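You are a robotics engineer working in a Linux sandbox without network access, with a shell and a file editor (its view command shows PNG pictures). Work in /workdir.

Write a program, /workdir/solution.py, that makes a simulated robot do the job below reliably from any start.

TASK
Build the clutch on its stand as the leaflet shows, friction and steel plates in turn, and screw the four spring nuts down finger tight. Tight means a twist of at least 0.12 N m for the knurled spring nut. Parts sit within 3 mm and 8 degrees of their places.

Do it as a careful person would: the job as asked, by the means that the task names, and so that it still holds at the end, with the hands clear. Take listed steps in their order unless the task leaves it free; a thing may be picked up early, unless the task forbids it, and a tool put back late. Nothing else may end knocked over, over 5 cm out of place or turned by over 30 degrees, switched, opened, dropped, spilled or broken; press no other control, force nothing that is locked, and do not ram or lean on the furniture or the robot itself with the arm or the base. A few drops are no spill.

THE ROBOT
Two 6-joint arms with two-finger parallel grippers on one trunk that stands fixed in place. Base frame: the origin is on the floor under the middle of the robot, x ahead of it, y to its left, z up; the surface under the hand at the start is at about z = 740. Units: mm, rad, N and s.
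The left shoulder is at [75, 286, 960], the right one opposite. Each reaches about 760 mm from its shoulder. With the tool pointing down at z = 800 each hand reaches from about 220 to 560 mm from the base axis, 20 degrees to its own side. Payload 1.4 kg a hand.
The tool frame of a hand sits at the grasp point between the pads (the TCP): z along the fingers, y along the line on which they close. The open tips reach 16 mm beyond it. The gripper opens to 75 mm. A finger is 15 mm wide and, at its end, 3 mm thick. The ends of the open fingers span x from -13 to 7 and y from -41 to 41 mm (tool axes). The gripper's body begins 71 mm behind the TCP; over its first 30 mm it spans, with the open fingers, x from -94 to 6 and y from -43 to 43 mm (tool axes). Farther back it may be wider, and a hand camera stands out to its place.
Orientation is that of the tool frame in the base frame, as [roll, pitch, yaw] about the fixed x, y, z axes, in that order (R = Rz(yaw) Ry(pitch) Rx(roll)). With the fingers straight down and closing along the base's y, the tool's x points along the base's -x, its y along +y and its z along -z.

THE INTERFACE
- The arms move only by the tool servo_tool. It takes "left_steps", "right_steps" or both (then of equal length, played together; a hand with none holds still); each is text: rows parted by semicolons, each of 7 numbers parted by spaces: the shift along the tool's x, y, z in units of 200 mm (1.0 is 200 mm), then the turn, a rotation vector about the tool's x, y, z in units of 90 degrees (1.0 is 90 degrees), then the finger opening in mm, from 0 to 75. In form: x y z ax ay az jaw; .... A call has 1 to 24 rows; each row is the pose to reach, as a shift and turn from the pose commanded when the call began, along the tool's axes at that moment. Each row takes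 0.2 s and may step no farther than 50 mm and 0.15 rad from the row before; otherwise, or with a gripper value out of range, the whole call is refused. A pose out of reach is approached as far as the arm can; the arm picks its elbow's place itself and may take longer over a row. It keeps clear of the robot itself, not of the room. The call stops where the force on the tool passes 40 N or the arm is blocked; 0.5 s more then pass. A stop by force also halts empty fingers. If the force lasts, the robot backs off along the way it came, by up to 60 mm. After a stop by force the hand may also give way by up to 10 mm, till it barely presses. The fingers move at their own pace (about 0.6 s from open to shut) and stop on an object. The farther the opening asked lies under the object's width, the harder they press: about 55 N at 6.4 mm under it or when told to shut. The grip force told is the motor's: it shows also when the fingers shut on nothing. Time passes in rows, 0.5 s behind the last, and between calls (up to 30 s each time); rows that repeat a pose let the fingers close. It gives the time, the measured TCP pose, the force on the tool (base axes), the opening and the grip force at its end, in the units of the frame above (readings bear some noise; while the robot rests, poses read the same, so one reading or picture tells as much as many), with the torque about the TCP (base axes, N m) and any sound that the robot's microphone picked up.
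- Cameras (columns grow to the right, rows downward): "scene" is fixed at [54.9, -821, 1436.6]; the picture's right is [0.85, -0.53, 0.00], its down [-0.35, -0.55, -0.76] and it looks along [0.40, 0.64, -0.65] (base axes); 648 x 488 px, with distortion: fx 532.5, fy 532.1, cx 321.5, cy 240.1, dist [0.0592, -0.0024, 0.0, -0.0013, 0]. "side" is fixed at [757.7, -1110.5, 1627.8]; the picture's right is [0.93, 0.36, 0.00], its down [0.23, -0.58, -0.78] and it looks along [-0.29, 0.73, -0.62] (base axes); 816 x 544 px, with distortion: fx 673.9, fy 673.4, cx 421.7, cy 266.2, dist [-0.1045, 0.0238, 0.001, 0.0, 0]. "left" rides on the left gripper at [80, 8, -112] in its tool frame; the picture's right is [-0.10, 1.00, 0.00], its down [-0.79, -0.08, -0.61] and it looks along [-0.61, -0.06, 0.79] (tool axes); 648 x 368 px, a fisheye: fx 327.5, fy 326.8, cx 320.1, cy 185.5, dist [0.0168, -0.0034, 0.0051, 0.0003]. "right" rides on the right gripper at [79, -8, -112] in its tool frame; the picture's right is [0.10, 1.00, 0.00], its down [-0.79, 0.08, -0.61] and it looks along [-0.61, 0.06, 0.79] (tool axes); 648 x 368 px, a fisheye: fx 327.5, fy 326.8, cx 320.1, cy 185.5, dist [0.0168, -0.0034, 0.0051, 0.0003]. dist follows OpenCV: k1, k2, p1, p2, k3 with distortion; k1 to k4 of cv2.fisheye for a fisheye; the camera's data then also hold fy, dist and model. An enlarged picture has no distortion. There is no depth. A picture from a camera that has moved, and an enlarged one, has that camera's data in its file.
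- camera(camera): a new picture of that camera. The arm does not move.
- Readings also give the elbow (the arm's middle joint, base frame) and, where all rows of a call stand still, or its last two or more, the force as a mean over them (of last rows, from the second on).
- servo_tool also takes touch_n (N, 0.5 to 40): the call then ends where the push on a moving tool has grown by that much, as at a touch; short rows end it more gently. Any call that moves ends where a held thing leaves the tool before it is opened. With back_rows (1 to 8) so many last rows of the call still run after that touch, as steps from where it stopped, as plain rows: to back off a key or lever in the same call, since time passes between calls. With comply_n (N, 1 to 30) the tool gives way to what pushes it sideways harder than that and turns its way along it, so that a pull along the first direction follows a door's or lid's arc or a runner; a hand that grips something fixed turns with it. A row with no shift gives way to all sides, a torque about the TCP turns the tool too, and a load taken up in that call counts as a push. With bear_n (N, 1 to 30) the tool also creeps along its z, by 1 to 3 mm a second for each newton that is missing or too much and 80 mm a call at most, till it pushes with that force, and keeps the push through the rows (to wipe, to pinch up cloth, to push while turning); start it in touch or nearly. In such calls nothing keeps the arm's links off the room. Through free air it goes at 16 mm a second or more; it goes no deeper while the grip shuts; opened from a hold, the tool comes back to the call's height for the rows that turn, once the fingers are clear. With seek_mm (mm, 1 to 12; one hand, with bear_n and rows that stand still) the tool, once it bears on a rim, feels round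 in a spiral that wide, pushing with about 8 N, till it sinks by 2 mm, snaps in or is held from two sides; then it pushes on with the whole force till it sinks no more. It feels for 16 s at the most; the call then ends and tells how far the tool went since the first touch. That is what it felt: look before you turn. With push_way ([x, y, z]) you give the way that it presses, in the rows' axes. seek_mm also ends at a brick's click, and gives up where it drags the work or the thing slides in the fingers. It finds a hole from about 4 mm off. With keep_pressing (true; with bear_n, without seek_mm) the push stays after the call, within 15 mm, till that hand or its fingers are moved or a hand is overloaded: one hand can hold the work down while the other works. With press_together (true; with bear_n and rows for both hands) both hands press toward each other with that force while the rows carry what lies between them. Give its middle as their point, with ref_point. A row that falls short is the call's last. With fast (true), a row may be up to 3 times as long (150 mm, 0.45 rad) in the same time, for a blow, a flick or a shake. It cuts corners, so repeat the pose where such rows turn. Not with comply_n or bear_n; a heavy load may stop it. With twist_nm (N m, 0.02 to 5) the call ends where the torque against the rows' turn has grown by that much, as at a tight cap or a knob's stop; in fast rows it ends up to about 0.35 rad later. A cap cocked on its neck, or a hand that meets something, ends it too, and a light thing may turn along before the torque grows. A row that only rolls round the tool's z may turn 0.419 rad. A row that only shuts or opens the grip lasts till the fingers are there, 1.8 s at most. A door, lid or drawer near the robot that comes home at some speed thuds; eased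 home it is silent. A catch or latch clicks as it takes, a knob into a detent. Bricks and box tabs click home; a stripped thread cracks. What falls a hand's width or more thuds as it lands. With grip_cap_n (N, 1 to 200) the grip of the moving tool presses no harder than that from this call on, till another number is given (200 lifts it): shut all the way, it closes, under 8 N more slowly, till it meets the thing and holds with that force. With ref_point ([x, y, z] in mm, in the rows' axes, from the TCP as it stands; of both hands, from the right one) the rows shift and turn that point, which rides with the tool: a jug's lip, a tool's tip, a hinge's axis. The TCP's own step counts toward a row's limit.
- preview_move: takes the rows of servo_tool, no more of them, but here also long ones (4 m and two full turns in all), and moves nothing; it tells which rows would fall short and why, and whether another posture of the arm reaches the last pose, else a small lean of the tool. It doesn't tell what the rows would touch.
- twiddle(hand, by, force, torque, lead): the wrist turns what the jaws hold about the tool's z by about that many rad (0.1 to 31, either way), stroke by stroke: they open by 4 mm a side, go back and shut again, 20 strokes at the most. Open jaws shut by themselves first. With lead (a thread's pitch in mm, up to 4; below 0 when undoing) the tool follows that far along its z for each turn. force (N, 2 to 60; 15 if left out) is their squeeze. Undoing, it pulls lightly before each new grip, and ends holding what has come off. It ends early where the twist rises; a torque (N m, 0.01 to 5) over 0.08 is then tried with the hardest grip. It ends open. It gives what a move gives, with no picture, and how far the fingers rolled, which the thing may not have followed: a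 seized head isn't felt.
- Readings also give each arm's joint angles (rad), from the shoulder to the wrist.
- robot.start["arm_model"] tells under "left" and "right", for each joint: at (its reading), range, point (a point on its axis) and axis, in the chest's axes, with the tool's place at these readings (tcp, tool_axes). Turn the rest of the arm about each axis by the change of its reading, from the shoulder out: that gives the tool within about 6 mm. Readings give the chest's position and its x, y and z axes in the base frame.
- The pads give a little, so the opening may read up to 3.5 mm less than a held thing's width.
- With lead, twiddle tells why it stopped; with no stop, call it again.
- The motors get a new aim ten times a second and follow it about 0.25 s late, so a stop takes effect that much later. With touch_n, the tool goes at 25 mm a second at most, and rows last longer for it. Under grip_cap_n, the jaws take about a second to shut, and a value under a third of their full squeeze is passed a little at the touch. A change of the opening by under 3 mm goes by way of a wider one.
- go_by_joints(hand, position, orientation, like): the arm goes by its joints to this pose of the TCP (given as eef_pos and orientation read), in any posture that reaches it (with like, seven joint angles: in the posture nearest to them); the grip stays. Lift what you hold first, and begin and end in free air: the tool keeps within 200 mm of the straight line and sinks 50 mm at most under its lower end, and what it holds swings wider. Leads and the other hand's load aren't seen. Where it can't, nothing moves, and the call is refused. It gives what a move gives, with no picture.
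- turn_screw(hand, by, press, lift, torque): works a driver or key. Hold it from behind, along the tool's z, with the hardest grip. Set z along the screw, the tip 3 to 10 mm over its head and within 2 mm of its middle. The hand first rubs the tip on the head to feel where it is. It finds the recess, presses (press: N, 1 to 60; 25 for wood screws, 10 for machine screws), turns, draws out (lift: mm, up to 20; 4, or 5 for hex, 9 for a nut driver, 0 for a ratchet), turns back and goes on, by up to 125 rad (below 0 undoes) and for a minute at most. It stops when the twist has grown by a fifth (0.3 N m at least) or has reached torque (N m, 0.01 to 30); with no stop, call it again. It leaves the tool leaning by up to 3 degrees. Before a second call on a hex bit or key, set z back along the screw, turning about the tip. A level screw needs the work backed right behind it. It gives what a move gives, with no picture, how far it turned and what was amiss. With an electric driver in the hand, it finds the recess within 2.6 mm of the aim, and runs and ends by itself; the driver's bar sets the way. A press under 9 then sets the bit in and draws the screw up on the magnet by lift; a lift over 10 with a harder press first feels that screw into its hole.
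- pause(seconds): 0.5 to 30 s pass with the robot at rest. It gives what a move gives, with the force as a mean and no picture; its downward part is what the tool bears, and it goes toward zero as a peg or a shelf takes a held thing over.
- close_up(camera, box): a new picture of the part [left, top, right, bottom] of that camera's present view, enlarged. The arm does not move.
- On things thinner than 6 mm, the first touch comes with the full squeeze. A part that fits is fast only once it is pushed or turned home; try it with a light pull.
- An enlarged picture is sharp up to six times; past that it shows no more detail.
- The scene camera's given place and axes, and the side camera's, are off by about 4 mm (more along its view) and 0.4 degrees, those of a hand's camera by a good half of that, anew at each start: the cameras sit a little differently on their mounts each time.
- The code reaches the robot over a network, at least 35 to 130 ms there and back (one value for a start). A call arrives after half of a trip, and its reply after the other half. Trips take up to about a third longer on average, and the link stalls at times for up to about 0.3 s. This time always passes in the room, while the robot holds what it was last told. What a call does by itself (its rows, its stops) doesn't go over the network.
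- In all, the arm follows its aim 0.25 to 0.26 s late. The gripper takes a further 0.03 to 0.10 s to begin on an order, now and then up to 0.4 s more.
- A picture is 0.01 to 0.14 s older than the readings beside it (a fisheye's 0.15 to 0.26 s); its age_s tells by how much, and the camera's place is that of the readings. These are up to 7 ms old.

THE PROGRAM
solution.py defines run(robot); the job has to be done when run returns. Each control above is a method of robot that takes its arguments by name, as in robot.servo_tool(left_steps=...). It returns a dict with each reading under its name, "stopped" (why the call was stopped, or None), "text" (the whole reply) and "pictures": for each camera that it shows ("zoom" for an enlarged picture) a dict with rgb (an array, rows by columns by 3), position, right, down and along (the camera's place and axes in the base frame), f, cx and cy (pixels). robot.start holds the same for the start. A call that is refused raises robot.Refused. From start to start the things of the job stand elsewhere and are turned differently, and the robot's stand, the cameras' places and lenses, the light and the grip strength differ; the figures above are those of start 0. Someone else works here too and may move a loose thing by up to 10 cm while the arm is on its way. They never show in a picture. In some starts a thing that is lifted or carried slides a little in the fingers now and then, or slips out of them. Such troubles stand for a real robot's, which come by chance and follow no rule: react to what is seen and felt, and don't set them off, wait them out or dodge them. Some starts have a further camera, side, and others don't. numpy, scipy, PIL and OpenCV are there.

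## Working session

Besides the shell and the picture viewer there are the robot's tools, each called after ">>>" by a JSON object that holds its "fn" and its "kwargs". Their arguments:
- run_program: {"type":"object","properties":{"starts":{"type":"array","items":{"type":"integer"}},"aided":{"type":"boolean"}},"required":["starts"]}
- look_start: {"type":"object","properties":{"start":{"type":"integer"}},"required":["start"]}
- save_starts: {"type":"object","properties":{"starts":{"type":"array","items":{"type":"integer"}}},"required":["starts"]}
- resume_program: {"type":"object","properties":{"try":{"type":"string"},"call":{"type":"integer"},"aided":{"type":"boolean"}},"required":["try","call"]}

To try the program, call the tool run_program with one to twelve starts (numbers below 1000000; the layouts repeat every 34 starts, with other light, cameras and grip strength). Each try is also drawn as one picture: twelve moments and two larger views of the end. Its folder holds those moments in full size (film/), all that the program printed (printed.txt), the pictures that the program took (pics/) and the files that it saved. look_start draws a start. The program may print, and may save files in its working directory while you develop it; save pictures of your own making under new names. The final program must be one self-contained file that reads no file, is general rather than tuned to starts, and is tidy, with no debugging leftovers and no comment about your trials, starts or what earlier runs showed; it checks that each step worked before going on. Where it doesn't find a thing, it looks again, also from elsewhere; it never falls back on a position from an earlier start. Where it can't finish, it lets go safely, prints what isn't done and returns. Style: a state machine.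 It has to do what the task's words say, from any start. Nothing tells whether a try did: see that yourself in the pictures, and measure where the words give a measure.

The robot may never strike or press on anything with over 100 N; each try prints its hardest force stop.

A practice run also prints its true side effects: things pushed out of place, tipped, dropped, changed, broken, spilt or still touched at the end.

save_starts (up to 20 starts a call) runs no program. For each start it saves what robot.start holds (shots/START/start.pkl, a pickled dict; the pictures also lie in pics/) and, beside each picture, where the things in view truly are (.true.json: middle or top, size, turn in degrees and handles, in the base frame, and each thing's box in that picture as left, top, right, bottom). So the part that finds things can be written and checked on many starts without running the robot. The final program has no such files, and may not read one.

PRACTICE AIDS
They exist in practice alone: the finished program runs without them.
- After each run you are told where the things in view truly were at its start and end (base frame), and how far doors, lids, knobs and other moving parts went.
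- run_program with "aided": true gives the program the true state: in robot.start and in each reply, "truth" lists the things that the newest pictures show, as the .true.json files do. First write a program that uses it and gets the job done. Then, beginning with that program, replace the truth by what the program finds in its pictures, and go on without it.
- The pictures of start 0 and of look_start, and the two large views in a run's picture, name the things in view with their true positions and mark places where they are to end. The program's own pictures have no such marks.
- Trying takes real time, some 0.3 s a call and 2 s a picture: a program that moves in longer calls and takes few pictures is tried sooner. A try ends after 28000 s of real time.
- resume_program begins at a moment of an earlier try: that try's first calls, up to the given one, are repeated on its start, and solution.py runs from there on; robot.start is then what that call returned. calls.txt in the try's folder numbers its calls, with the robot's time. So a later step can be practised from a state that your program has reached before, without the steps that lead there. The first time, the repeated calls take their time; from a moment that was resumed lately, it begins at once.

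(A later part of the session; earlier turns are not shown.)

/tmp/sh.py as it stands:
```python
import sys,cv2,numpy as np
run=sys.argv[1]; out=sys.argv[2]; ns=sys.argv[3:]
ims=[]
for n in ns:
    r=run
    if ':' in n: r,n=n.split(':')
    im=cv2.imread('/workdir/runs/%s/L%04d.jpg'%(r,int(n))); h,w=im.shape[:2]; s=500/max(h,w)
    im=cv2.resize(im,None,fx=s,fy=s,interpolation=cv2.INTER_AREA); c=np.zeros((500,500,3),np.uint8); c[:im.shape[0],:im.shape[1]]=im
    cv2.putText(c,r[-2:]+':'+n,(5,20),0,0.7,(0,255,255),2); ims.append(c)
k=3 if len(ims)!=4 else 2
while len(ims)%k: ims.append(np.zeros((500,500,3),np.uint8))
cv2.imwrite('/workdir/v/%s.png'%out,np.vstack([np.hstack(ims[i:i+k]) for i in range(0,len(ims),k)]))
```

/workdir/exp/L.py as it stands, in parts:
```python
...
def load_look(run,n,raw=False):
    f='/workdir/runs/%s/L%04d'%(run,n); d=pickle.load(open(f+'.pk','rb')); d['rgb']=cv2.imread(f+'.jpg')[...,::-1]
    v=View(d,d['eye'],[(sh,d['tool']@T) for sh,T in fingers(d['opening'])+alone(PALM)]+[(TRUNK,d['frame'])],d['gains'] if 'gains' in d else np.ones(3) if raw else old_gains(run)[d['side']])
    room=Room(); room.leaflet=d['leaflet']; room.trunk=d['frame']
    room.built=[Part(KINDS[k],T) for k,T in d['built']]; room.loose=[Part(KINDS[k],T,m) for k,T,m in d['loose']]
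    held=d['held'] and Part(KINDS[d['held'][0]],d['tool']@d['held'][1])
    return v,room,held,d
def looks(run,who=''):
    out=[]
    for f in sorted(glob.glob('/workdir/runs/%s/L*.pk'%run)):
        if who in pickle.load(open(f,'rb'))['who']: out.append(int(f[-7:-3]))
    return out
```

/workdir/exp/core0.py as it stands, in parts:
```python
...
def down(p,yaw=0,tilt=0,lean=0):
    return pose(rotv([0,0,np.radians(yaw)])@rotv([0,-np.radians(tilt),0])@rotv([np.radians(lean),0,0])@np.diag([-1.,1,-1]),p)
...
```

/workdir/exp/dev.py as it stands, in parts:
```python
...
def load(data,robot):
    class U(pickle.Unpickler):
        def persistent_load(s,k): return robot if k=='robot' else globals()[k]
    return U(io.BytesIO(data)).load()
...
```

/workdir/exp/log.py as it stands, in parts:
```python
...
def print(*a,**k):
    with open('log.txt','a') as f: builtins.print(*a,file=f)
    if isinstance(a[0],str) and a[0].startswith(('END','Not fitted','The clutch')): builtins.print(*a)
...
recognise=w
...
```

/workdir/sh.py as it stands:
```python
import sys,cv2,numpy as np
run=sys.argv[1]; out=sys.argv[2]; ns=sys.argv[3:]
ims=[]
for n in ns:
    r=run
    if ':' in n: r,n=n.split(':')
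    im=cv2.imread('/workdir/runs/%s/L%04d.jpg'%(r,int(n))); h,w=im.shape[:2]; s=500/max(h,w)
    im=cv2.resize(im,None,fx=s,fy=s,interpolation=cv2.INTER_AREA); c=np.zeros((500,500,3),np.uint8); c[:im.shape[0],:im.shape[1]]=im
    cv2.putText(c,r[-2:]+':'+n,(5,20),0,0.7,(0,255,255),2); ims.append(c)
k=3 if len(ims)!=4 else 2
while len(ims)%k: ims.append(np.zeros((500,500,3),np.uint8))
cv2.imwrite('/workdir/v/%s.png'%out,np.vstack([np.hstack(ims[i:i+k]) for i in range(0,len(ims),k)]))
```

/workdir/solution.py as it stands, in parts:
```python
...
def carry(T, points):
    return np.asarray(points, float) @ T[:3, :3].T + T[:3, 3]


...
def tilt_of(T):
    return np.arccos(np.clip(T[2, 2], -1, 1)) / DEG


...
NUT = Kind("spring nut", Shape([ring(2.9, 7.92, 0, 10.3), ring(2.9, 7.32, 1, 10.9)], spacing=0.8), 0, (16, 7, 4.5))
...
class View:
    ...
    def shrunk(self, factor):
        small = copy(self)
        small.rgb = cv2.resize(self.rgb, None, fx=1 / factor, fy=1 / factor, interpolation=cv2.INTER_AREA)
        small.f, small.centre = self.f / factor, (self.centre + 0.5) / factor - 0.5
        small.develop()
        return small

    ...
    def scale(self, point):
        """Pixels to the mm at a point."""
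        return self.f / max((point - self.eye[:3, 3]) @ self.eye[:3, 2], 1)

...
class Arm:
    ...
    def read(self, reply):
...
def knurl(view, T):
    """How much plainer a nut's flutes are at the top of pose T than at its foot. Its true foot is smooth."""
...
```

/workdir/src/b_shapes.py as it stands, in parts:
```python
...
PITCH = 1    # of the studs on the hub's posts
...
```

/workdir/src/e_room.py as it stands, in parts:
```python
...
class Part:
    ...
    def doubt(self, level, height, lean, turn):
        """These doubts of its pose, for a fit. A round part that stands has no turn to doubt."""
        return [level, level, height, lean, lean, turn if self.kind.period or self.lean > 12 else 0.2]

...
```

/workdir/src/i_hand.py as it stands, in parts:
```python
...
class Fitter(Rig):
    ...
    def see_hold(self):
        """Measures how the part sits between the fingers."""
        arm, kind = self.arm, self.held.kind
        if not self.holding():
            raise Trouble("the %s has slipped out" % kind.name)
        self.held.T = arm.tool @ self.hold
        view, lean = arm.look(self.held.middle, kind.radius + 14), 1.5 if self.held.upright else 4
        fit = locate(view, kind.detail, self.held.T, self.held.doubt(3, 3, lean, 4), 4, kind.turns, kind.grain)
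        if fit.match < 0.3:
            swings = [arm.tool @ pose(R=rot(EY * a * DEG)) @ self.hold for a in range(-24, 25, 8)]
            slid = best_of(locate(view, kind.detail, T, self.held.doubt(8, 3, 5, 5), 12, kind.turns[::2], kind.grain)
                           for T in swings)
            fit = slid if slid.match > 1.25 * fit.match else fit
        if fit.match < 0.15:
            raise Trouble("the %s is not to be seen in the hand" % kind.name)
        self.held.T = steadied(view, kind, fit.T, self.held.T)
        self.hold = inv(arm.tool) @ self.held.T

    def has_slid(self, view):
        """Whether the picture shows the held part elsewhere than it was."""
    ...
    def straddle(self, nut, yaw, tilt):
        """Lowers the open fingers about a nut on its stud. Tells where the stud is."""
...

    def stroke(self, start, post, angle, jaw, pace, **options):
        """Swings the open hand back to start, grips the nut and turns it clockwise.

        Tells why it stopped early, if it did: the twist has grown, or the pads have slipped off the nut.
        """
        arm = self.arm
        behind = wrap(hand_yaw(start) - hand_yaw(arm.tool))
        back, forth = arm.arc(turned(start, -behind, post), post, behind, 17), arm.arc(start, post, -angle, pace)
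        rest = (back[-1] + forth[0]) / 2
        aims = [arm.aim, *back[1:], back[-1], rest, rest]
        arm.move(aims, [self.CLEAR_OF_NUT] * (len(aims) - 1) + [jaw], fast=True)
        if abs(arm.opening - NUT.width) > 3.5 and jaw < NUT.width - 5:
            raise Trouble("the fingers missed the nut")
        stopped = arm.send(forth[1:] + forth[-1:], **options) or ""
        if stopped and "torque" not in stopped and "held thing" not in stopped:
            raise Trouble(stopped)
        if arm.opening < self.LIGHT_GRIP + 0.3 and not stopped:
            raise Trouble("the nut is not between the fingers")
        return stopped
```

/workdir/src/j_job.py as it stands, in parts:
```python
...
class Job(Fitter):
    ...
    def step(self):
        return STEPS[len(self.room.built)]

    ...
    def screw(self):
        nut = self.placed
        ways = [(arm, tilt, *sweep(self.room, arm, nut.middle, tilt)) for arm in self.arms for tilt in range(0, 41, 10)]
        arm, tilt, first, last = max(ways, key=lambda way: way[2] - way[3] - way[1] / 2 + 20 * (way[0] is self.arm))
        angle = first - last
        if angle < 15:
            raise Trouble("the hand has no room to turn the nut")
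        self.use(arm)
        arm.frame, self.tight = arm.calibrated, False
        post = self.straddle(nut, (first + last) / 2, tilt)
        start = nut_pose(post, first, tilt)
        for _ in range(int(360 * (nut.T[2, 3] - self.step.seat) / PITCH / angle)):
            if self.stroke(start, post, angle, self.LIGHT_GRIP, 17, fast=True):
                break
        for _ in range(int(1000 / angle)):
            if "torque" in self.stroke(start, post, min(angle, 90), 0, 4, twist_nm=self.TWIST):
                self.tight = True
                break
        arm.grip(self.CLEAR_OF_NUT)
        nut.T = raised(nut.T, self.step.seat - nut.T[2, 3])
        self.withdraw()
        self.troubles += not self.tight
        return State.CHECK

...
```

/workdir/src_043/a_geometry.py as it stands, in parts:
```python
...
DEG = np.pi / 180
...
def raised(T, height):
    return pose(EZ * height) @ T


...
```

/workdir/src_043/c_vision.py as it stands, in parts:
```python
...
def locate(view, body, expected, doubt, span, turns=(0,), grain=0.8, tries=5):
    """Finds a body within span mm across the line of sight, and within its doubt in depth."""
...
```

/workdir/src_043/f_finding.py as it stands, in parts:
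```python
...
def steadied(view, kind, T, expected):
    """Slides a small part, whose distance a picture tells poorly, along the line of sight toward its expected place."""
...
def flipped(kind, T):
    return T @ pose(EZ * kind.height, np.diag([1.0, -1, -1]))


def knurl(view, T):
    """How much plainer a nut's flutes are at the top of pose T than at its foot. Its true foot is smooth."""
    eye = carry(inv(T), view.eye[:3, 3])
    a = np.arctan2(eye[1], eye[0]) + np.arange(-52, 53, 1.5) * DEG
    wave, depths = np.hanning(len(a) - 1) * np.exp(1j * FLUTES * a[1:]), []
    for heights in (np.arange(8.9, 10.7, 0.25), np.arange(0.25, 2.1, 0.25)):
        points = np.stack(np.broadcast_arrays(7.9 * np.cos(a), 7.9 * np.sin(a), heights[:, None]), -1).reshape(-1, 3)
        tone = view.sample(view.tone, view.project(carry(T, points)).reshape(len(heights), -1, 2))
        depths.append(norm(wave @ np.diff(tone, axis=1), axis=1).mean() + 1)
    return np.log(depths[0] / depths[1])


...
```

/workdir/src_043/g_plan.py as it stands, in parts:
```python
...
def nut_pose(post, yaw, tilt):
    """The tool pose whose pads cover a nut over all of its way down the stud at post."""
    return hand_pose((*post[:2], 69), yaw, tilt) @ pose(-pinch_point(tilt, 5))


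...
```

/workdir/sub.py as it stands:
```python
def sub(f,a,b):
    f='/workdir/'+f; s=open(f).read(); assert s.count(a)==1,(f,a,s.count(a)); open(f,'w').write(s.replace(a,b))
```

```bash
cd /workdir && python3 - <<'E'
from sub import sub
sub('src/j_job.py','''        post = self.straddle(nut, (first + last) / 2, tilt)
        start = nut_pose(post, first, tilt)
        for _ in range(int(360 * (nut.T[2, 3] - self.step.seat) / PITCH / angle)):
            if self.stroke(start, post, angle, self.LIGHT_GRIP, 17, fast=True):
''','''        post = self.straddle(nut, (first + last) / 2, tilt)
        way = 360 * (nut.T[2, 3] - self.step.seat) / PITCH - self.start_thread(post, first, last, tilt)
        start = nut_pose(post, first, tilt)
        for _ in range(int(way / angle)):
            if self.stroke(start, post, angle, self.LIGHT_GRIP, 17, fast=True):
''')
sub('src/i_hand.py','''    def stroke(self, start, post, angle, jaw, pace, **options):
''','''    def start_thread(self, post, first, last, tilt):
        """Gives a nut its first turn in short strokes that bear down on it. Tells by how many degrees."""
        angle = min(40, (first - last) / 2)
        start, count = raised(nut_pose(post, (first + last) / 2 + angle, tilt), -2), int(200 / angle)
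        for _ in range(count):
            self.stroke(start, post, angle, self.LIGHT_GRIP, 8, fast=True)
        return count * angle

    def stroke(self, start, post, angle, jaw, pace, **options):
''')
E
cat > /tmp/k.py <<'E'
import sys; sys.path.insert(0,'/workdir'); sys.path.insert(0,'/workdir/exp')
E
cat exp/L.py; cat rs; ./lg 043_start42 890 960 190
```

```text
"""dev: load a saved look"""
exec(open('/workdir/lib.py').read())
KINDS={k.name:k for k in (BUSH,BASKET,WASHER,HUB,FRICTION_PLATE,STEEL_PLATE,PRESSURE_PLATE,BEARING,SPRING,NUT,PIN)}
def old_gains(run,cache={}):
    f='/workdir/runs/%s/gains.pkl'%run
    if run not in cache and not os.path.exists(f):
        c={'left':[],'right':[]}
        for n in range(1,50):
            if not os.path.exists('/workdir/runs/%s/L%04d.pk'%(run,n)): continue
            v,_,_,d=load_look(run,n,True)
            if 'calibrate' not in d['who']: continue
            rough=scan(v,alone(STAND),[spin(a) for a in (-6,0,6)],70,3,2)[:3]
            fit=best_of(refine(v,alone(STAND),g.T,g.T,[20,20,20,5,5,5],(24,16,10,6,3,2,2)) for g in rough or [Fit(ORIGIN)])
            if fit.match>.3: c[d['side']].append(colour_cast(v,fit.T))
        pickle.dump({k:np.exp(-np.mean(x,0)) if x else np.ones(3) for k,x in c.items()},open(f,'wb'))
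    if run not in cache: cache[run]=pickle.load(open(f,'rb'))
    return cache[run]
def load_look(run,n,raw=False):
    f='/workdir/runs/%s/L%04d'%(run,n); d=pickle.load(open(f+'.pk','rb')); d['rgb']=cv2.imread(f+'.jpg')[...,::-1]
    v=View(d,d['eye'],[(sh,d['tool']@T) for sh,T in fingers(d['opening'])+alone(PALM)]+[(TRUNK,d['frame'])],d['gains'] if 'gains' in d else np.ones(3) if raw else old_gains(run)[d['side']])
    room=Room(); room.leaflet=d['leaflet']; room.trunk=d['frame']
    room.built=[Part(KINDS[k],T) for k,T in d['built']]; room.loose=[Part(KINDS[k],T,m) for k,T,m in d['loose']]
    held=d['held'] and Part(KINDS[d['held'][0]],d['tool']@d['held'][1])
    return v,room,held,d
def looks(run,who=''):
    out=[]
    for f in sorted(glob.glob('/workdir/runs/%s/L*.pk'%run)):
        if who in pickle.load(open(f,'rb'))['who']: out.append(int(f[-7:-3]))
    return out
#!/bin/bash
# rs run call [troubles] [last]: build a program that resumes there
cat > exp/x.py <<P

def run(robot):
    j,s=resume(robot,'$1',$2); G.t0=time.time(); G.last=${4:-99}; G.stop=lambda j,s: j.troubles>${3:-99}
    drive(j,s)
P
python3 build.py exp/dev.py exp/log.py exp/x.py
 [890] stopped: stopped in row 20 (right hand): the torque grew by the amount asked; the commanded pose is now the measured one
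 stroke jaw 0 stopped in row 20 (right hand): the torque grew by the amount asked; the commanded pose is now the measured one yaw 22 of 95..5 [0.1 0.2 -3.5] open 14.7 sq 54 tz -0.04 [1. 1. 0
[892] t1606 w3652 #16 CHECK
 L894 see_site<check m=0.39 n=2021 [2. -0.7 2.2 0.1 0.1 -0. ]
 mate basket [0.1 0. 26. ] [1. -1. 9.5] y-109 t0 hub [-0. -0. 86.2] [1. 0. 19.8] y-4 t0 releas [-0. -0. 26.2] [1. -1. 47.] y110 t0
 L894 placed m=0.50 n=214 [0.4 0.1 -0.3 0. -0.6 -0.1]
[894] t1607 w3664 #17 LOOK right spring_nut[-260. -199. -20.] t0 y2 m0.65 r24 yaw 15 tilt -18 w16
 L896 look<advance m=0.42 n=118 [-4. 0.6 -2.3 -0. -0.7 0.1]
 L896 found spring_nut[-261. -198. -21.] t0 y-169 m0.72
[896] t1619 w3686 #17 PICK right spring_nut[-261. -198. -21.] t0 y-169 m0.72 r24 yaw 15 tilt -18 w16
 L899 seen spring_nut[-260. -197. -24.] t176 y64 m0.57 [0.1 1. -2.9]
[900] t1634 w3711 #17 LOOK right spring_nut[-254. -66. -17.] t167 y75 m0.64 r10 yaw 23 tilt -18 w16 stage
 L902 look<advance m=0.37 n=144 [-2.8 1.2 -0.9 -0.1 -0.7 0. ]
 L902 found spring_nut[-254. -67. -21.] t0 y168 m0.69
[902] t1644 w3732 #17 PICK right spring_nut[-254. -67. -21.] t0 y168 m0.69 r23 yaw -0 tilt -18 w16
 L905 seen spring_nut[-254. -67. -23.] t1 y168 m0.55 [-0.5 0.2 -2.3]
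 L907 seen None None
 sink left 2.6 [2.2 -0.6 8.2]
 L914 hold [1.5 2.6 6.8 2.4 -13.4 -0.5] tilt 14.0 open 14.7 sq 41
[914] t1671 w3765 #17 FIT
 L917 hold [-0. 0. -0.1 -1.2 0.3 0. ] tilt 1.2 open 14.7 sq 41
 L918 see_site<fit m=0.49 n=2061 [-2. 0.9 1.6 0.2 0.1 -0. ] held [-18.6 -18.3 86.6]
 mate basket [-0. -0. 26.1] [1. -1. 9.5] y-109 t0 hub [-0. 0. 86.1] [1. 0. 19.8] y-4 t0 releas [-0. 0. 26.1] [1. -1. 47.] y110 t0
 L921 line_up<enter m=0.47 n=2005 [0.3 -0.8 0.2 0. -0. -0. ] held [-18.9 -16.9 74.4]
 lined up [-20. -17.4 71.8] [1.1 0.6 2.6 0.1 -0.5 -0. ]
 sink left 3.9 [-2.1 -1.4 3.4]
 lower left [-0.3 2.1 6. ] [0.8 -0.1 3.9]
 L927 enter<fit m=0.48 n=1983 [-0.7 1.1 -0.2 -0.1 -0.1 -0. ] held [-19.5 -16.4 73.4]
 L931 line_up<enter m=0.47 n=2052 [0.7 -1. 0. 0.1 0.1 -0.1] held [-19.1 -17.9 76.2]
 L933 line_up<enter m=0.46 n=2062 [0.4 -0.9 0.1 0. -0. -0.1] held [-17.7 -17.8 76. ]
 L935 line_up<enter m=0.48 n=2003 [-0.6 1.1 0.2 -0. 0.1 -0.1] held [-18.5 -18.8 75.7]
 lined up [-19.5 -18.6 71.8] [1. -0.2 3.9 0.2 -0.6 0.2]
 sink left -0.4 [-1.5 -1.1 2.1]
 lower left [0.7 -0.4 1.9] [1.8 -1.8 1.8]
 L940 enter<fit m=0.37 n=2026 [0.1 0.6 0. 0.2 0.1 0. ] held [-18.9 -19.3 69. ]
 let go at [-18.9 -19.3 69. ] tilt 0 [1.3 -0.2 2. ]
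[942] t1711 w3891 #17 CHECK
 L944 see_site<check m=0.34 n=2985 [1.1 -2.1 1.3 0.1 0.1 -0. ]
 mate basket [0. -0.1 25.8] [1. -1. 9.5] y-109 t0 hub [-0.1 -0. 85.9] [1. 0. 19.8] y-4 t0 releas [-0.1 -0. 25.9] [1. 0. 47.] y110 t0
 L944 placed m=0.44 n=232 [-0.2 -0. 5.9 -0.7 0.2 0. ]
[944] t1716 w3900 #17 SCREW
 L947 see_site<straddle m=0.37 n=2770 [-0.3 -0.5 1.6 -0. 0.3 0. ]
 mate basket [-0. -0.1 26.2] [1. -1. 9.5] y-109 t0 hub [-0.1 0. 86.3] [1. 0. 19.8] y-4 t0 releas [-0.1 0. 26.3] [1. 0. 47.] y110 t0
 L949 straddle<screw m=0.35 n=2560 [0.6 -0.6 -0.2 0. -0.1 -0. ]
 stroke jaw 14 yaw -57 of 93..-57 [-1.3 2.2 -2.2] open 15.4 sq 20 tz 0.02 [0.5 0.5 0.5]
 stroke jaw 14 yaw -57 of 93..-57 [-1.7 1.8 -2.6] open 14.9 sq 18 tz 0.03 [-0.2 0. 0.2]
 stroke jaw 14 yaw -57 of 93..-57 [-1.3 1.6 -1.9] open 15.3 sq 16 tz 0.06 [0.9 0.7 -0.2]
 stroke jaw 14 yaw -57 of 93..-57 [-1.5 2.6 -2.1] open 15.4 sq 21 tz 0.02 [1.7 1.7 0.5]
 stroke jaw 14 yaw -57 of 93..-57 [-1.3 2.3 -2.4] open 15.4 sq 15 tz 0.00 [0.4 0.3 0.1]
 stroke jaw 14 yaw -57 of 93..-57 [-1.4 1.8 -2. ] open 15.2 sq 14 tz -0.02 [1.7 0.7 -0.3]
 stroke jaw 14 yaw -57 of 93..-57 [-1.1 1.7 -1.7] open 15.3 sq 16 tz 0.00 [1.1 0.8 0.6]
 stroke jaw 14 yaw -57 of 93..-57 [-1.9 3.4 -3.5] open 15.4 sq 20 tz 0.03 [1.5 1. -0.2]
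 stroke jaw 14 yaw -57 of 93..-57 [-0.9 1.9 -2.2] open 15.1 sq 15 tz 0.04 [0.3 0.6 0.3]
 stroke jaw 14 yaw -57 of 93..-57 [-1.3 2.2 -2.3] open 15.2 sq 15 tz 0.04 [2.2 0.3 -0.8]
 stroke jaw 14 yaw -57 of 93..-57 [-0.7 1.8 -1.5] open 15.3 sq 16 tz 0.01 [1.5 0. 0.7]
 stroke jaw 14 yaw -57 of 93..-57 [-1.7 2.7 -1.8] open 15.2 sq 16 tz 0.03 [1.2 0.9 -0.4]
 stroke jaw 14 yaw -57 of 93..-57 [-1.4 1.9 -3. ] open 15.0 sq 15 tz 0.04 [0.7 0.1 0.4]
 stroke jaw 14 yaw -57 of 93..-57 [-1.8 1.8 -2.3] open 15.4 sq 15 tz 0.06 [0.3 0.3 -0.4]
 stroke jaw 0 yaw 3 of 93..3 [-2.1 0.8 -1.2] open 14.9 sq 54 tz 0.07 [-0.5 -0.1 0.2]
```

```bash
cd /workdir && python3 build.py exp/dev.py exp/log.py && cp solution.py lib_tmp.py; ls -la lib.py; cat build.py; ./lg 043_start42 985 1100 150 | grep -v stroke | head -40; cat > /tmp/k.py <<'E'
exec(open('/workdir/exp/L.py').read())
import sys
# knurl verdict against the angle of view, for every nut seen while picking or looking
rows=[]
for run in sorted(os.path.basename(p) for p in glob.glob('/workdir/runs/043_start*')):
    for n in looks(run):
        d=pickle.load(open('/workdir/runs/%s/L%04d.pk'%(run,n),'rb'))
        if not d['who'].startswith('home_on_part'): continue
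        v,room,held,d=load_look(run,n)
        p=min(room.loose,key=lambda p:norm(p.middle-d['args'][0]))
        if p.kind is not NUT: continue
        s=recognise(v,room,p,15,False)
        if s is None: print(run,n,'none'); continue
        e=carry(inv(s.T),v.eye[:3,3]); ang=np.degrees(np.arctan2(norm(e[:2]),e[2]-5))
        sm=v.shrunk(v.scale(p.middle)/5)
        print(run[9:],n,'ang %.0f tilt %.0f/%.0f knurl %.2f'%(ang,tilt_of(p.T),tilt_of(s.T),knurl(sm,s.T)),end=' | ')
    print()
E
timeout 500 python3 /tmp/k.py
```

```text
-rw-r--r-- 1 agent agent 1668 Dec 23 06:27 lib.py
import sys,glob
s=''.join(open(f).read() for f in sorted(glob.glob('/workdir/src/[a-z]_*.py')))
for f in sys.argv[1:]: s+=open(f).read()
open('/workdir/solution.py','w').write(s)
[985] t1831 w4372 #17 CHECK
 L987 see_site<check m=0.37 n=2996 [1.3 -1. 1.7 0. -0.1 -0. ]
 mate basket [0. -0.1 26.2] [1. -1. 9.5] y-109 t0 hub [-0.1 -0. 85.8] [1. 0. 19.8] y-4 t0 releas [-0.1 -0. 25.8] [1. 0. 47.] y110 t0
 L987 placed m=0.44 n=232 [0.2 -0. -0.1 0.2 -0.4 0. ]
[987] t1833 w4380 #18 LOOK right spring_nut[-260. -197. -24.] t176 y64 m0.72 r7 yaw 8 tilt -18 w16 stage
 L989 look<advance m=0.43 n=104 [-4.3 0.2 -2.7 -0. -0.9 -0.1]
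 L989 found spring_nut[-260. -197. -21.] t0 y167 m0.71
[989] t1842 w4393 #18 PICK right spring_nut[-260. -197. -21.] t0 y167 m0.71 r24 yaw 15 tilt -18 w16
 L992 seen spring_nut[-260. -197. -30.] t179 y179 m0.62 [0.4 0.6 -9.3]
Choose: no spring nut is seen within reach
[993] t1854 w4406 #18 SURVEY
Choose: no spring nut is seen within reach
[995] t1859 w4414 #18 SURVEY
Choose: no spring nut is seen within reach
[997] t1863 w4422 #18 SURVEY
Choose: no spring nut is seen within reach
[999] t1868 w4431 #18 SURVEY
Choose: no spring nut is seen within reach
[1001] t1873 w4440 #18 FINISH
Not fitted: spring nut, lifter pin.
END built 18 calls 1002 t 1879 wall 4444 cpu 296
34 544 ang 35 tilt 90/90 knurl 1.91 | 34 546 ang 26 tilt 90/90 knurl 1.78 | 34 567 ang 37 tilt 0/0 knurl 1.77 | 34 569 ang 43 tilt 0/0 knurl 1.55 | 34 636 ang 37 tilt 0/1 knurl 2.17 | 34 638 ang 44 tilt 0/1 knurl 2.24 | 34 707 ang 38 tilt 0/1 knurl 2.07 | 34 710 ang 44 tilt 0/1 knurl 1.89 | 34 721 ang 56 tilt 0/0 knurl 0.70 | 34 724 ang 64 tilt 0/0 knurl 0.69 | 34 802 ang 92 tilt 89/89 knurl 0.72 | 34 804 ang 92 tilt 89/89 knurl 0.10 | 34 824 ang 29 tilt 90/91 knurl 0.75 | 34 826 ang 21 tilt 90/91 knurl 1.33 | 34 846 ang 36 tilt 0/0 knurl 1.94 | 34 848 ang 42 tilt 0/0 knurl 1.92 | 
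35 679 ang 50 tilt 0/1 knurl 2.21 | 35 681 ang 58 tilt 0/1 knurl 2.01 | 35 761 ang 57 tilt 1/1 knurl 1.22 | 35 764 ang 65 tilt 1/1 knurl 1.24 | 35 889 ang 92 tilt 90/91 knurl 0.84 | 35 892 ang 148 tilt 89/89 knurl 1.29 | 35 899 ang 45 tilt 90/90 knurl 0.70 | 
36 575 ang 38 tilt 0/1 knurl 2.23 | 36 577 ang 45 tilt 0/1 knurl 2.26 | 36 663 ang 50 tilt 0/0 knurl 1.87 | 36 666 ang 58 tilt 0/0 knurl 1.68 | 36 767 ang 49 tilt 0/0 knurl 1.63 | 36 769 ang 58 tilt 0/0 knurl 1.03 | 36 917 ang 62 tilt 0/0 knurl 0.73 | 36 920 ang 71 tilt 0/0 knurl 0.31 | 36 923 ang 71 tilt 0/0 knurl 0.28 | 
39 752 ang 37 tilt 0/1 knurl 1.89 | 39 754 ang 43 tilt 0/1 knurl 2.01 | 39 826 ang 42 tilt 0/1 knurl 2.32 | 39 828 ang 44 tilt 0/1 knurl 2.11 | 39 903 ang 171 tilt 180/180 knurl -0.16 | 043_start39 905 none
39 915 ang 17 tilt 0/1 knurl 0.76 | 39 917 ang 21 tilt 0/1 knurl 0.55 | 39 987 ang 10 tilt 180/1 knurl 0.46 | 39 991 ang 9 tilt 0/0 knurl 0.48 | 043_start39 993 none
39 1003 ang 171 tilt 180/179 knurl 0.36 | 043_start39 1006 none
39 1028 ang 35 tilt 90/90 knurl 1.90 | 39 1030 ang 26 tilt 90/90 knurl 1.66 | 39 1050 ang 37 tilt 0/1 knurl 2.58 | 39 1052 ang 43 tilt 0/1 knurl 2.63 | 
41 657 ang 57 tilt 0/0 knurl 1.20 | 41 659 ang 57 tilt 0/0 knurl 1.30 | 41 734 ang 49 tilt 0/2 knurl 1.69 | 41 736 ang 57 tilt 0/2 knurl 1.27 | 41 844 ang 56 tilt 0/0 knurl 0.50 | 41 846 ang 65 tilt 0/0 knurl 0.50 | 41 949 ang 55 tilt 0/1 knurl 1.82 | 41 951 ang 64 tilt 0/1 knurl 1.77 | 
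42 753 ang 37 tilt 0/1 knurl 2.42 | 42 755 ang 44 tilt 0/0 knurl 1.92 | 42 827 ang 43 tilt 0/0 knurl 2.25 | 42 829 ang 44 tilt 0/0 knurl 2.22 | 42 899 ang 7 tilt 0/0 knurl 0.56 | 42 905 ang 9 tilt 0/1 knurl 0.33 | 043_start42 907 none
42 992 ang 6 tilt 0/1 knurl -0.35 | 
43 660 ang 28 tilt 0/1 knurl 2.27 | 43 663 ang 33 tilt 0/1 knurl 2.48 | 43 748 ang 39 tilt 0/1 knurl 2.57 | 43 751 ang 45 tilt 0/1 knurl 2.15 | 43 820 ang 50 tilt 0/0 knurl 1.69 | 43 822 ang 58 tilt 0/0 knurl 1.34 | 43 913 ang 1 tilt 153/26 knurl 0.60 | 43 917 ang 24 tilt 26/35 knurl 0.17 | 43 919 ang 32 tilt 26/34 knurl 1.16 | 43 921 ang 32 tilt 26/34 knurl 1.33 | 43 940 ang 50 tilt 0/1 knurl 1.92 | 43 942 ang 58 tilt 0/1 knurl 1.34 | 
44 612 ang 49 tilt 0/0 knurl 1.88 | 44 615 ang 57 tilt 0/0 knurl 1.48 | 44 688 ang 49 tilt 0/0 knurl 1.57 | 44 690 ang 57 tilt 0/0 knurl 1.38 | 44 790 ang 57 tilt 0/0 knurl 1.04 | 44 793 ang 72 tilt 0/0 knurl 0.63 | 44 881 ang 55 tilt 0/0 knurl 1.11 | 44 883 ang 64 tilt 0/0 knurl 0.77 | 
49 605 ang 38 tilt 0/1 knurl 1.61 | 49 608 ang 43 tilt 0/1 knurl 1.70 | 49 689 ang 39 tilt 0/1 knurl 1.97 | 49 691 ang 45 tilt 0/1 knurl 1.11 | 49 799 ang 49 tilt 0/1 knurl 1.64 | 49 802 ang 57 tilt 0/1 knurl 1.56 | 49 885 ang 117 tilt 0/180 knurl 0.93 | 49 889 ang 117 tilt 179/179 knurl 1.26 | 49 892 ang 105 tilt 179/179 knurl 0.16 | 49 914 ang 36 tilt 90/91 knurl 1.40 | 49 917 ang 27 tilt 90/91 knurl 1.61 | 49 937 ang 49 tilt 0/0 knurl 1.84 | 49 940 ang 57 tilt 0/0 knurl 1.47 | 
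54 679 ang 47 tilt 0/0 knurl 1.68 | 54 681 ang 56 tilt 0/1 knurl 1.37 | 54 757 ang 49 tilt 0/0 knurl 1.59 | 54 760 ang 57 tilt 0/0 knurl 1.03 | 54 832 ang 56 tilt 0/1 knurl 1.65 | 54 834 ang 64 tilt 0/1 knurl 1.17 | 54 932 ang 54 tilt 0/0 knurl 1.16 | 54 935 ang 65 tilt 0/0 knurl 0.68 | 
63 633 ang 49 tilt 0/1 knurl 1.76 | 63 635 ang 57 tilt 0/1 knurl 1.50 | 63 732 ang 50 tilt 0/1 knurl 1.62 | 63 735 ang 58 tilt 0/1 knurl 1.24 | 63 811 ang 50 tilt 0/0 knurl 1.10 | 63 813 ang 57 tilt 0/0 knurl 1.03 | 63 844 ang 49 tilt 0/1 knurl 1.91 | 63 846 ang 58 tilt 0/1 knurl 1.63 | 043_start63 924 none
63 930 ang 61 tilt 180/0 knurl 1.76 | 63 934 ang 60 tilt 0/0 knurl 1.57 | 63 936 ang 71 tilt 0/0 knurl 0.96 | 
67 783 ang 38 tilt 0/1 knurl 1.96 | 67 785 ang 45 tilt 0/1 knurl 1.99 | 67 855 ang 38 tilt 0/1 knurl 1.96 | 67 857 ang 45 tilt 0/1 knurl 1.94 | 67 939 ang 38 tilt 0/0 knurl 2.06 | 67 942 ang 44 tilt 0/0 knurl 1.83 | 67 1012 ang 38 tilt 0/0 knurl 1.93 | 67 1015 ang 44 tilt 0/0 knurl 0.97 | 
```

```bash
cd /workdir && rm -f lib_tmp.py; cat > /tmp/k.py <<'E'
exec(open('/workdir/exp/L.py').read())
for run in sorted(os.path.basename(p) for p in glob.glob('/workdir/runs/043_start*')):
    for n in looks(run,'see_hold'):
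        v,room,held,d=load_look(run,n)
        if held.kind is not NUT: continue
        fit=locate(v,NUT.detail,held.T,held.doubt(3,3,1.5 if held.upright else 4,4),4,NUT.turns,NUT.grain)
        if fit.match<0.3: print('%d m%.2f'%(n,fit.match),end=' | '); continue
        T=fit.T
        e=carry(inv(T),v.eye[:3,3]); ang=np.degrees(np.arctan2(norm(e[:2]),e[2]-5))
        print('%d a%.0f k%.1f'%(n,ang,knurl(v,T)),end=' | ')
    print(run)
E
timeout 500 python3 /tmp/k.py
```

```text
552 a20 k1.8 | 575 a47 k1.9 | 578 a47 k1.5 | 644 a47 k1.7 | 647 a47 k1.3 | 731 a69 k1.5 | 734 a69 k1.4 | 811 a92 k1.1 | 833 m0.28 | 856 a46 k1.8 | 859 a46 k1.6 | 043_start34
689 a62 k1.8 | 692 a62 k1.3 | 771 a69 k1.6 | 774 a69 k1.6 | 043_start35
583 a49 k2.0 | 586 a49 k2.0 | 673 a63 k2.0 | 676 a63 k1.4 | 776 a62 k1.5 | 779 a62 k1.5 | 929 a76 k0.8 | 932 a77 k0.6 | 043_start36
760 a47 k2.0 | 763 a47 k2.0 | 834 a47 k1.8 | 837 a47 k1.9 | 923 a22 k1.0 | 926 m0.30 | 1013 a163 k0.9 | 1036 a22 k1.9 | 1059 a47 k2.1 | 1062 a47 k1.8 | 043_start39
666 a61 k1.6 | 669 a61 k1.9 | 743 a61 k1.1 | 746 a61 k1.2 | 853 a69 k1.7 | 856 a69 k1.7 | 957 a68 k1.8 | 960 a69 k1.4 | 043_start41
762 a48 k1.9 | 765 a47 k2.0 | 835 a48 k1.9 | 838 a48 k1.8 | 914 m0.29 | 917 a2 k-0.2 | 043_start42
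669 a35 k2.3 | 672 a35 k1.4 | 757 a49 k2.3 | 760 a49 k2.1 | 828 a62 k1.7 | 831 a62 k1.9 | 927 m0.22 | 948 a62 k1.2 | 951 a62 k1.4 | 043_start43
622 a62 k1.8 | 625 a62 k1.7 | 696 a61 k1.6 | 699 a61 k1.5 | 800 a76 k1.4 | 803 a76 k0.7 | 889 a69 k1.2 | 892 a69 k1.1 | 043_start44
614 a48 k1.3 | 617 a48 k1.4 | 697 a48 k1.8 | 700 a48 k1.6 | 808 a62 k1.6 | 811 a62 k1.9 | 899 a100 k1.1 | 923 a22 k1.8 | 948 a62 k1.9 | 951 a62 k1.7 | 043_start49
687 a60 k2.1 | 690 a60 k1.4 | 767 a62 k1.4 | 770 a62 k1.4 | 840 a70 k1.4 | 843 a70 k1.2 | 942 a69 k1.8 | 945 a69 k1.3 | 043_start54
642 a62 k1.9 | 645 a62 k1.8 | 742 a62 k1.5 | 745 a62 k1.4 | 820 a62 k1.7 | 853 a62 k1.8 | 856 a62 k1.8 | 942 a76 k1.7 | 945 a76 k2.0 | 043_start63
791 a48 k2.1 | 794 a48 k2.0 | 864 a48 k1.8 | 867 a48 k1.6 | 948 a48 k1.6 | 951 a48 k1.6 | 1023 a48 k1.6 | 1026 a48 k1.6 | 043_start67
```

```bash
cd /workdir && python3 - <<'E'
from sub import sub
sub('src/f_finding.py','''    """How much plainer a nut's flutes are at the top of pose T than at its foot. Its true foot is smooth."""
    eye = carry(inv(T), view.eye[:3, 3])
''','''    """How much plainer a nut's flutes are at the top of pose T than at its foot. Its true foot is smooth.

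    Seen along its axis a nut shows no flutes, and is rather taken to stand than to be upside down.
    """
    eye = carry(inv(T), view.eye[:3, 3])
    if norm(eye[:2]) < np.tan(13 * DEG) * abs(eye[2]):
        return 0.2 * T[2, 2]
''')
sub('src/i_hand.py','''        self.held.T = steadied(view, kind, fit.T, self.held.T)
''','''        self.held.T = steadied(view, kind, fit.T, self.held.T)
        if kind is NUT and fit.match > 0.3 and knurl(view, fit.T) < -0.4:
            self.held.T = flipped(NUT, self.held.T)
''')
E
./st 043_start67 043_start36 043_start39; ./lg 043_start67 60 200 150 | head -70
```

```text
== 043_start67
[49] #0 Pick: the fingers do not get down beside the bush; [63] #0 Pick: stopped in row 3 (right hand): the force on the tool passed its limit; [76] #0 Pick: the bush is not to be seen in the hand; [90] #0 stage; [189] #2 Fit: the thrust washer does not go in; [273] #2 stage; [565] #9 Pick: the pressure plate is not where it was; [1110] #20 The clutch is built and its four nuts are tight.; [1110] #20 END built 20 calls 1111 t 2044 wall 4632 cpu 266
== 043_start36
[105] #1 stage; [196] #3 SLID; [856] #17 Screw: the fingers missed the nut; [1039] #19 SLID; [1066] #20 The clutch is built and its four nuts are tight.; [1066] #20 END built 20 calls 1068 t 1949 wall 4761 cpu 205
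== 043_start39
[139] #2 Fit: the thrust washer does not go in; [210] #2 stage; [541] #10 stage; [687] #14 stage; [709] #14 stage; [900] #17 Pick: the fingers do not get down beside the spring nut; [988] #18 Pick: the fingers do not get down beside the spring nut; [1013] #18 stage; [1036] #18 stage; [1148] #20 The clutch is built and its four nuts are tight.; [1148] #20 END built 20 calls 1149 t 2123 wall 4718 cpu 297
[60] t116 w261 #0 LOOK right bush[-258. 320. -16.] t0 y-1 m0.58 r14 yaw -8 tilt -12 w24 TRUE [-255. 310. -26.1] y-71 t0
 L63 look<advance m=0.47 n=91 [-2.5 4. 0.1 -0. -0. 0.8]
 L63 found bush[-258. 319. -16.] t0 y-1 m0.58
[63] t126 w278 #0 PICK right bush[-258. 319. -16.] t0 y-1 m0.58 r14 yaw -8 tilt -12 w24 TRUE [-255. 310. -26.1] y-71 t0
 L67 seen None None
 L70 seen None None
 [71] stopped: stopped in row 3 (right hand): the force on the tool passed its limit at 40 N (the readings are from after the stop); the commanded pos
Pick: stopped in row 3 (right hand): the force on the tool passed its limit at 40 N (the readings are from after the stop); the commanded pose is now 
[71] t146 w293 #0 RECOVER
[72] t149 w298 #0 LOOK left bush[-258. 319. -16.] t0 y-1 m0.58 r15 yaw -8 tilt -12 w24 stage TRUE [-258. 308. -23.1] y-70 t18
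 L76 look<advance m=0.34 n=172 [-2.3 4.5 -2.1 0. -0.5 -0.6]
 L76 found bush[-259. 312. -17.] t0 y-0 m0.66
[76] t162 w311 #0 PICK left bush[-259. 312. -17.] t0 y-0 m0.66 r15 yaw 0 tilt -12 w24 stage TRUE [-257. 312. -26.1] y-77 t0
 L79 seen bush[-258. 312. -16.] t2 y-0 m0.72 [0.4 0.3 0.9]
 L82 seen None None
 sink left -0.4 [-1. -0.5 0.6]
Pick: the bush is not to be seen in the hand
[88] t184 w335 #0 RECOVER
[90] t188 w338 #0 STAGE
 let go at [-163.9 45.4 -14.9] tilt 2 [1. -0.1 1.1]
[99] t205 w360 #0 LOOK left bush[-164. 45. -7.] t0 y29 m0.66 r27 yaw -60 tilt 45 w24
 L101 look<advance m=0.43 n=168 [-0.7 -0.7 -0.3 -0.4 -0.3 -0.3]
 L101 found bush[-163. 45. -7.] t0 y-0 m0.68; spring[-91. -15. -6.] t0 y-120 m0.62; release_bearing[-154. -80. -12.] t0 y-0 m0.70
[101] t209 w369 #0 PICK left bush[-163. 45. -7.] t0 y-0 m0.68 r27 yaw -60 tilt 45 w24 TRUE [-162. 44. -16.1] y-48 t0
 L104 seen bush[-163. 44. -4.] t1 y-0 m0.68 [-0.2 -0.9 2.7]
 L107 seen bush[-162. 45. -7.] t0 y-0 m0.65 [0.7 0.1 -0.1]
 sink left -0.2 [-0.4 0.9 0.3]
 L114 hold [-0. -0. 0.1 0.2 -0.6 0. ] tilt 0.7 open 22.9 sq 54 TRUE [-163. 47. 28.9] y-48 t1
[114] t236 w395 #0 FIT
 L117 hold [-0. 0.1 0. 0.4 0.1 0. ] tilt 0.7 open 22.9 sq 54 TRUE [1. 2. 55.] y-33 t1
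 L118 see_site<fit m=0.43 n=279 [0. -0.3 1.7 -0.5 -0.1 0.1] held [0.5 2.2 55.7] TRUE [1. 2. 55.] y-33 t1
 L121 line_up<enter m=0.43 n=238 [-0.1 0.3 0.1 -0. 0. 0. ] held [1. -0.6 41.7] TRUE [1. 0. 41.] y-33 t1
 lined up [0. 0. 39.] [1. -0.6 2.7 -0.3 -0.2 -0.1]
 sink left -0.6 [-2.5 2. 0.5]
 lower left [0.2 0.1 -1. ] [0.4 0.5 0.4]
 L130 enter<fit m=0.36 n=264 [-0.8 0. 0.4 0.1 0. 0. ] held [0.8 -0.4 10.3] TRUE [0. 0. 9.9] y-33 t1
 let go at [0.8 -0.4 10.3] tilt 0 [0.3 0. 4.1]
[132] t258 w433 #0 CHECK
 L134 see_site<check m=0.43 n=552 [0.9 -2. 0.7 0. 0.5 -0. ]
 L134 placed m=0.53 n=269 [0.2 -0. 0.2 -0.5 -0.6 0.1] TRUE [0. 0. 9.9] y-33 t0
[134] t260 w437 #1 LOOK left basket[-144. 215. -1.] t0 y0 m0.41 r27 yaw -45 tilt 45 w32 TRUE [-143. 215. -16.5] y-90 t0
 L136 look<advance m=0.37 n=168 [-0. 1.6 -3.1 0.5 -0.2 -0.6]
 L136 found basket[-145. 215. 1.] t0 y0 m0.38; spring_nut[-32. 108. -10.] t0 y175 m0.68; thrust_washer[-188. 108. -8.] t0 y1 m0.55
[136] t264 w446 #1 PICK left basket[-145. 215. 1.] t0 y0 m0.38 r27 yaw -45 tilt 45 w32 TRUE [-143. 215. -16.5] y-90 t0
 L139 part m=0.42 n=694 [0.9 -1.3 0.7]
 L141 part m=0.35 n=1017 [-0.7 0.2 0.3]
 sink left -1.4 [-1.3 1.5 1.7]
 L147 hold [-0.4 -0.1 -0. 0.1 0.2 0.1] tilt 3.9 open 31.4 sq 58 TRUE [-140. 225. 16.5] y-90 t4
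[147] t283 w467 #1 FIT
 L150 hold [-0. -0. -0. 0. 0. 0.] tilt 0.8 open 31.4 sq 57 TRUE [77. 86. 54.5] y-90 t1
 L151 see_site<fit m=0.42 n=570 [0.4 -0. 1.7 -0.1 -0.4 -0.1] held [77. 86.4 53.8] TRUE [77. 86. 54.5] y-90 t1
 L158 line_up<enter m=0.23 n=95 [-0.8 -0.3 0.8 0.1 0.1 0. ] held [1.2 -0.9 28.4] TRUE [1. -1. 27.5] y-90 t1
 L160 line_up<enter m=0.29 n=103 [1.6 -0.1 0.7 -0.4 0.1 0.2] held [-1.9 0.9 29.8] TRUE [-1. 1. 29.5] y-90 t1
 L162 line_up<enter m=0.28 n=97 [0.9 1. -0.3 -0.3 0.4 0.1] held [-0.7 -0.8 31.1] TRUE [1. 0. 30.5] y-90 t0
 lined up [0. 0. 28.5] [-0.7 -0.8 2.6 0.4 -0.5 -0.2]
 sink left -0.1 [0.1 -0.2 -3. ]
 lower left [-1.7 -1.4 -0.7] [1.4 -1.8 -2.8]
 L169 enter<fit m=0.36 n=159 [-2.2 -0.7 0. 0.1 -0.2 0. ] held [0.4 -0.4 10.3] TRUE [1. 0. 10.5] y-90 t0
 let go at [0.4 -0.4 10.3] tilt 0 [-1. -0.2 -2.1]
[171] t317 w514 #1 CHECK
 L173 see_site<check m=0.38 n=1516 [-0.5 -0.6 1.3 -0.4 -0. -0.1]
 L173 placed m=0.39 n=1168 [-0.1 0.1 0.1 -0. 0.1 -0.2] TRUE [1. 0. 9.5] y-90 t0
[173] t318 w519 #2 LOOK left thrust_washer[-188. 108. -8.] t0 y1 m0.55 r27 yaw -75 tilt 45 w32 TRUE [-187. 112. -8.9] y-90 t0
 L175 look<advance m=0.62 n=118 [-1.2 -1.3 -0.7 -0.2 -0. -0.4]
 L175 found spring[-239. 74. -15.] t0 y-175 m0.61; thrust_washer[-188. 114. -8.] t0 y2 m0.57
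[175] t321 w527 #2 PICK left thrust_washer[-188. 114. -8.] t0 y2 m0.57 r27 yaw -75 tilt 45 w32 TRUE [-187. 112. -8.9] y-90 t0
 L178 part m=0.53 n=247 [-0.1 1.6 4.2]
 L181 part m=0.53 n=244 [-1. 1. -1.2]
 sink left -1.5 [1.2 0.1 0.3]
 L189 hold [0.3 -0.1 0.9 -0.3 -1.5 -0. ] tilt 1.6 open 30.2 sq 50 TRUE [-187. 112. 37.1] y-89 t2
```

```bash
cd /workdir && ./lg 043_start67 36 60 150 | head -20; python3 sh.py 043_start67 b67 41 44 46 63 67 70 79 82 88; ls runs/043_start67/L00[3-9]*.jpg | tr '\n' ' ' | sed 's/runs.043_start67.//g'
```

```text
[45] t56 w176 #0 LOOK right bush[-256. 310. -17.] t0 y-4 m0.74 r20 yaw 0 tilt -18 w24 TRUE [-255. 310. -26.1] y-71 t0
 L49 look<advance m=0.48 n=85 [-1.9 2.9 0.5 -0. 0. 0.6]
 L49 found bush[-258. 320. -16.] t0 y-1 m0.58
[49] t88 w219 #0 PICK right bush[-258. 320. -16.] t0 y-1 m0.58 r18 yaw -8 tilt -12 w24 TRUE [-255. 310. -26.1] y-71 t0
 L53 seen bush[-249. 314. -16.] t0 y1 m0.31 [8.9 -5.9 0. ]
 L55 seen None None
 sink left 7.4 [-0.5 -2.5 5.2]
Pick: the fingers do not get down beside the bush
[59] t112 w253 #0 RECOVER
[60] t116 w261 #0 LOOK right bush[-258. 320. -16.] t0 y-1 m0.58 r14 yaw -8 tilt -12 w24 TRUE [-255. 310. -26.1] y-71 t0
L0030.jpg L0032.jpg L0034.jpg L0036.jpg L0039.jpg L0041.jpg L0043.jpg L0045.jpg L0049.jpg L0053.jpg L0055.jpg L0063.jpg L0067.jpg L0070.jpg L0076.jpg L0079.jpg L0082.jpg L0088.jpg [ WARN:0@0.013] global loadsave.cpp:275 findDecoder imread_('/workdir/runs/043_start67/L0044.jpg'): can't open/read file: check file path/integrity
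Traceback (most recent call last):
  File "/workdir/sh.py", line 7, in <module>
    im=cv2.imread('/workdir/runs/%s/L%04d.jpg'%(r,int(n))); h,w=im.shape[:2]; s=500/max(h,w)
                                                                ^^^^^^^^
AttributeError: 'NoneType' object has no attribute 'shape'
```

```bash
cd /workdir && python3 sh.py 043_start67 b67 49 53 55 63 67 70 79 82 88
```

```text
(no output)
```

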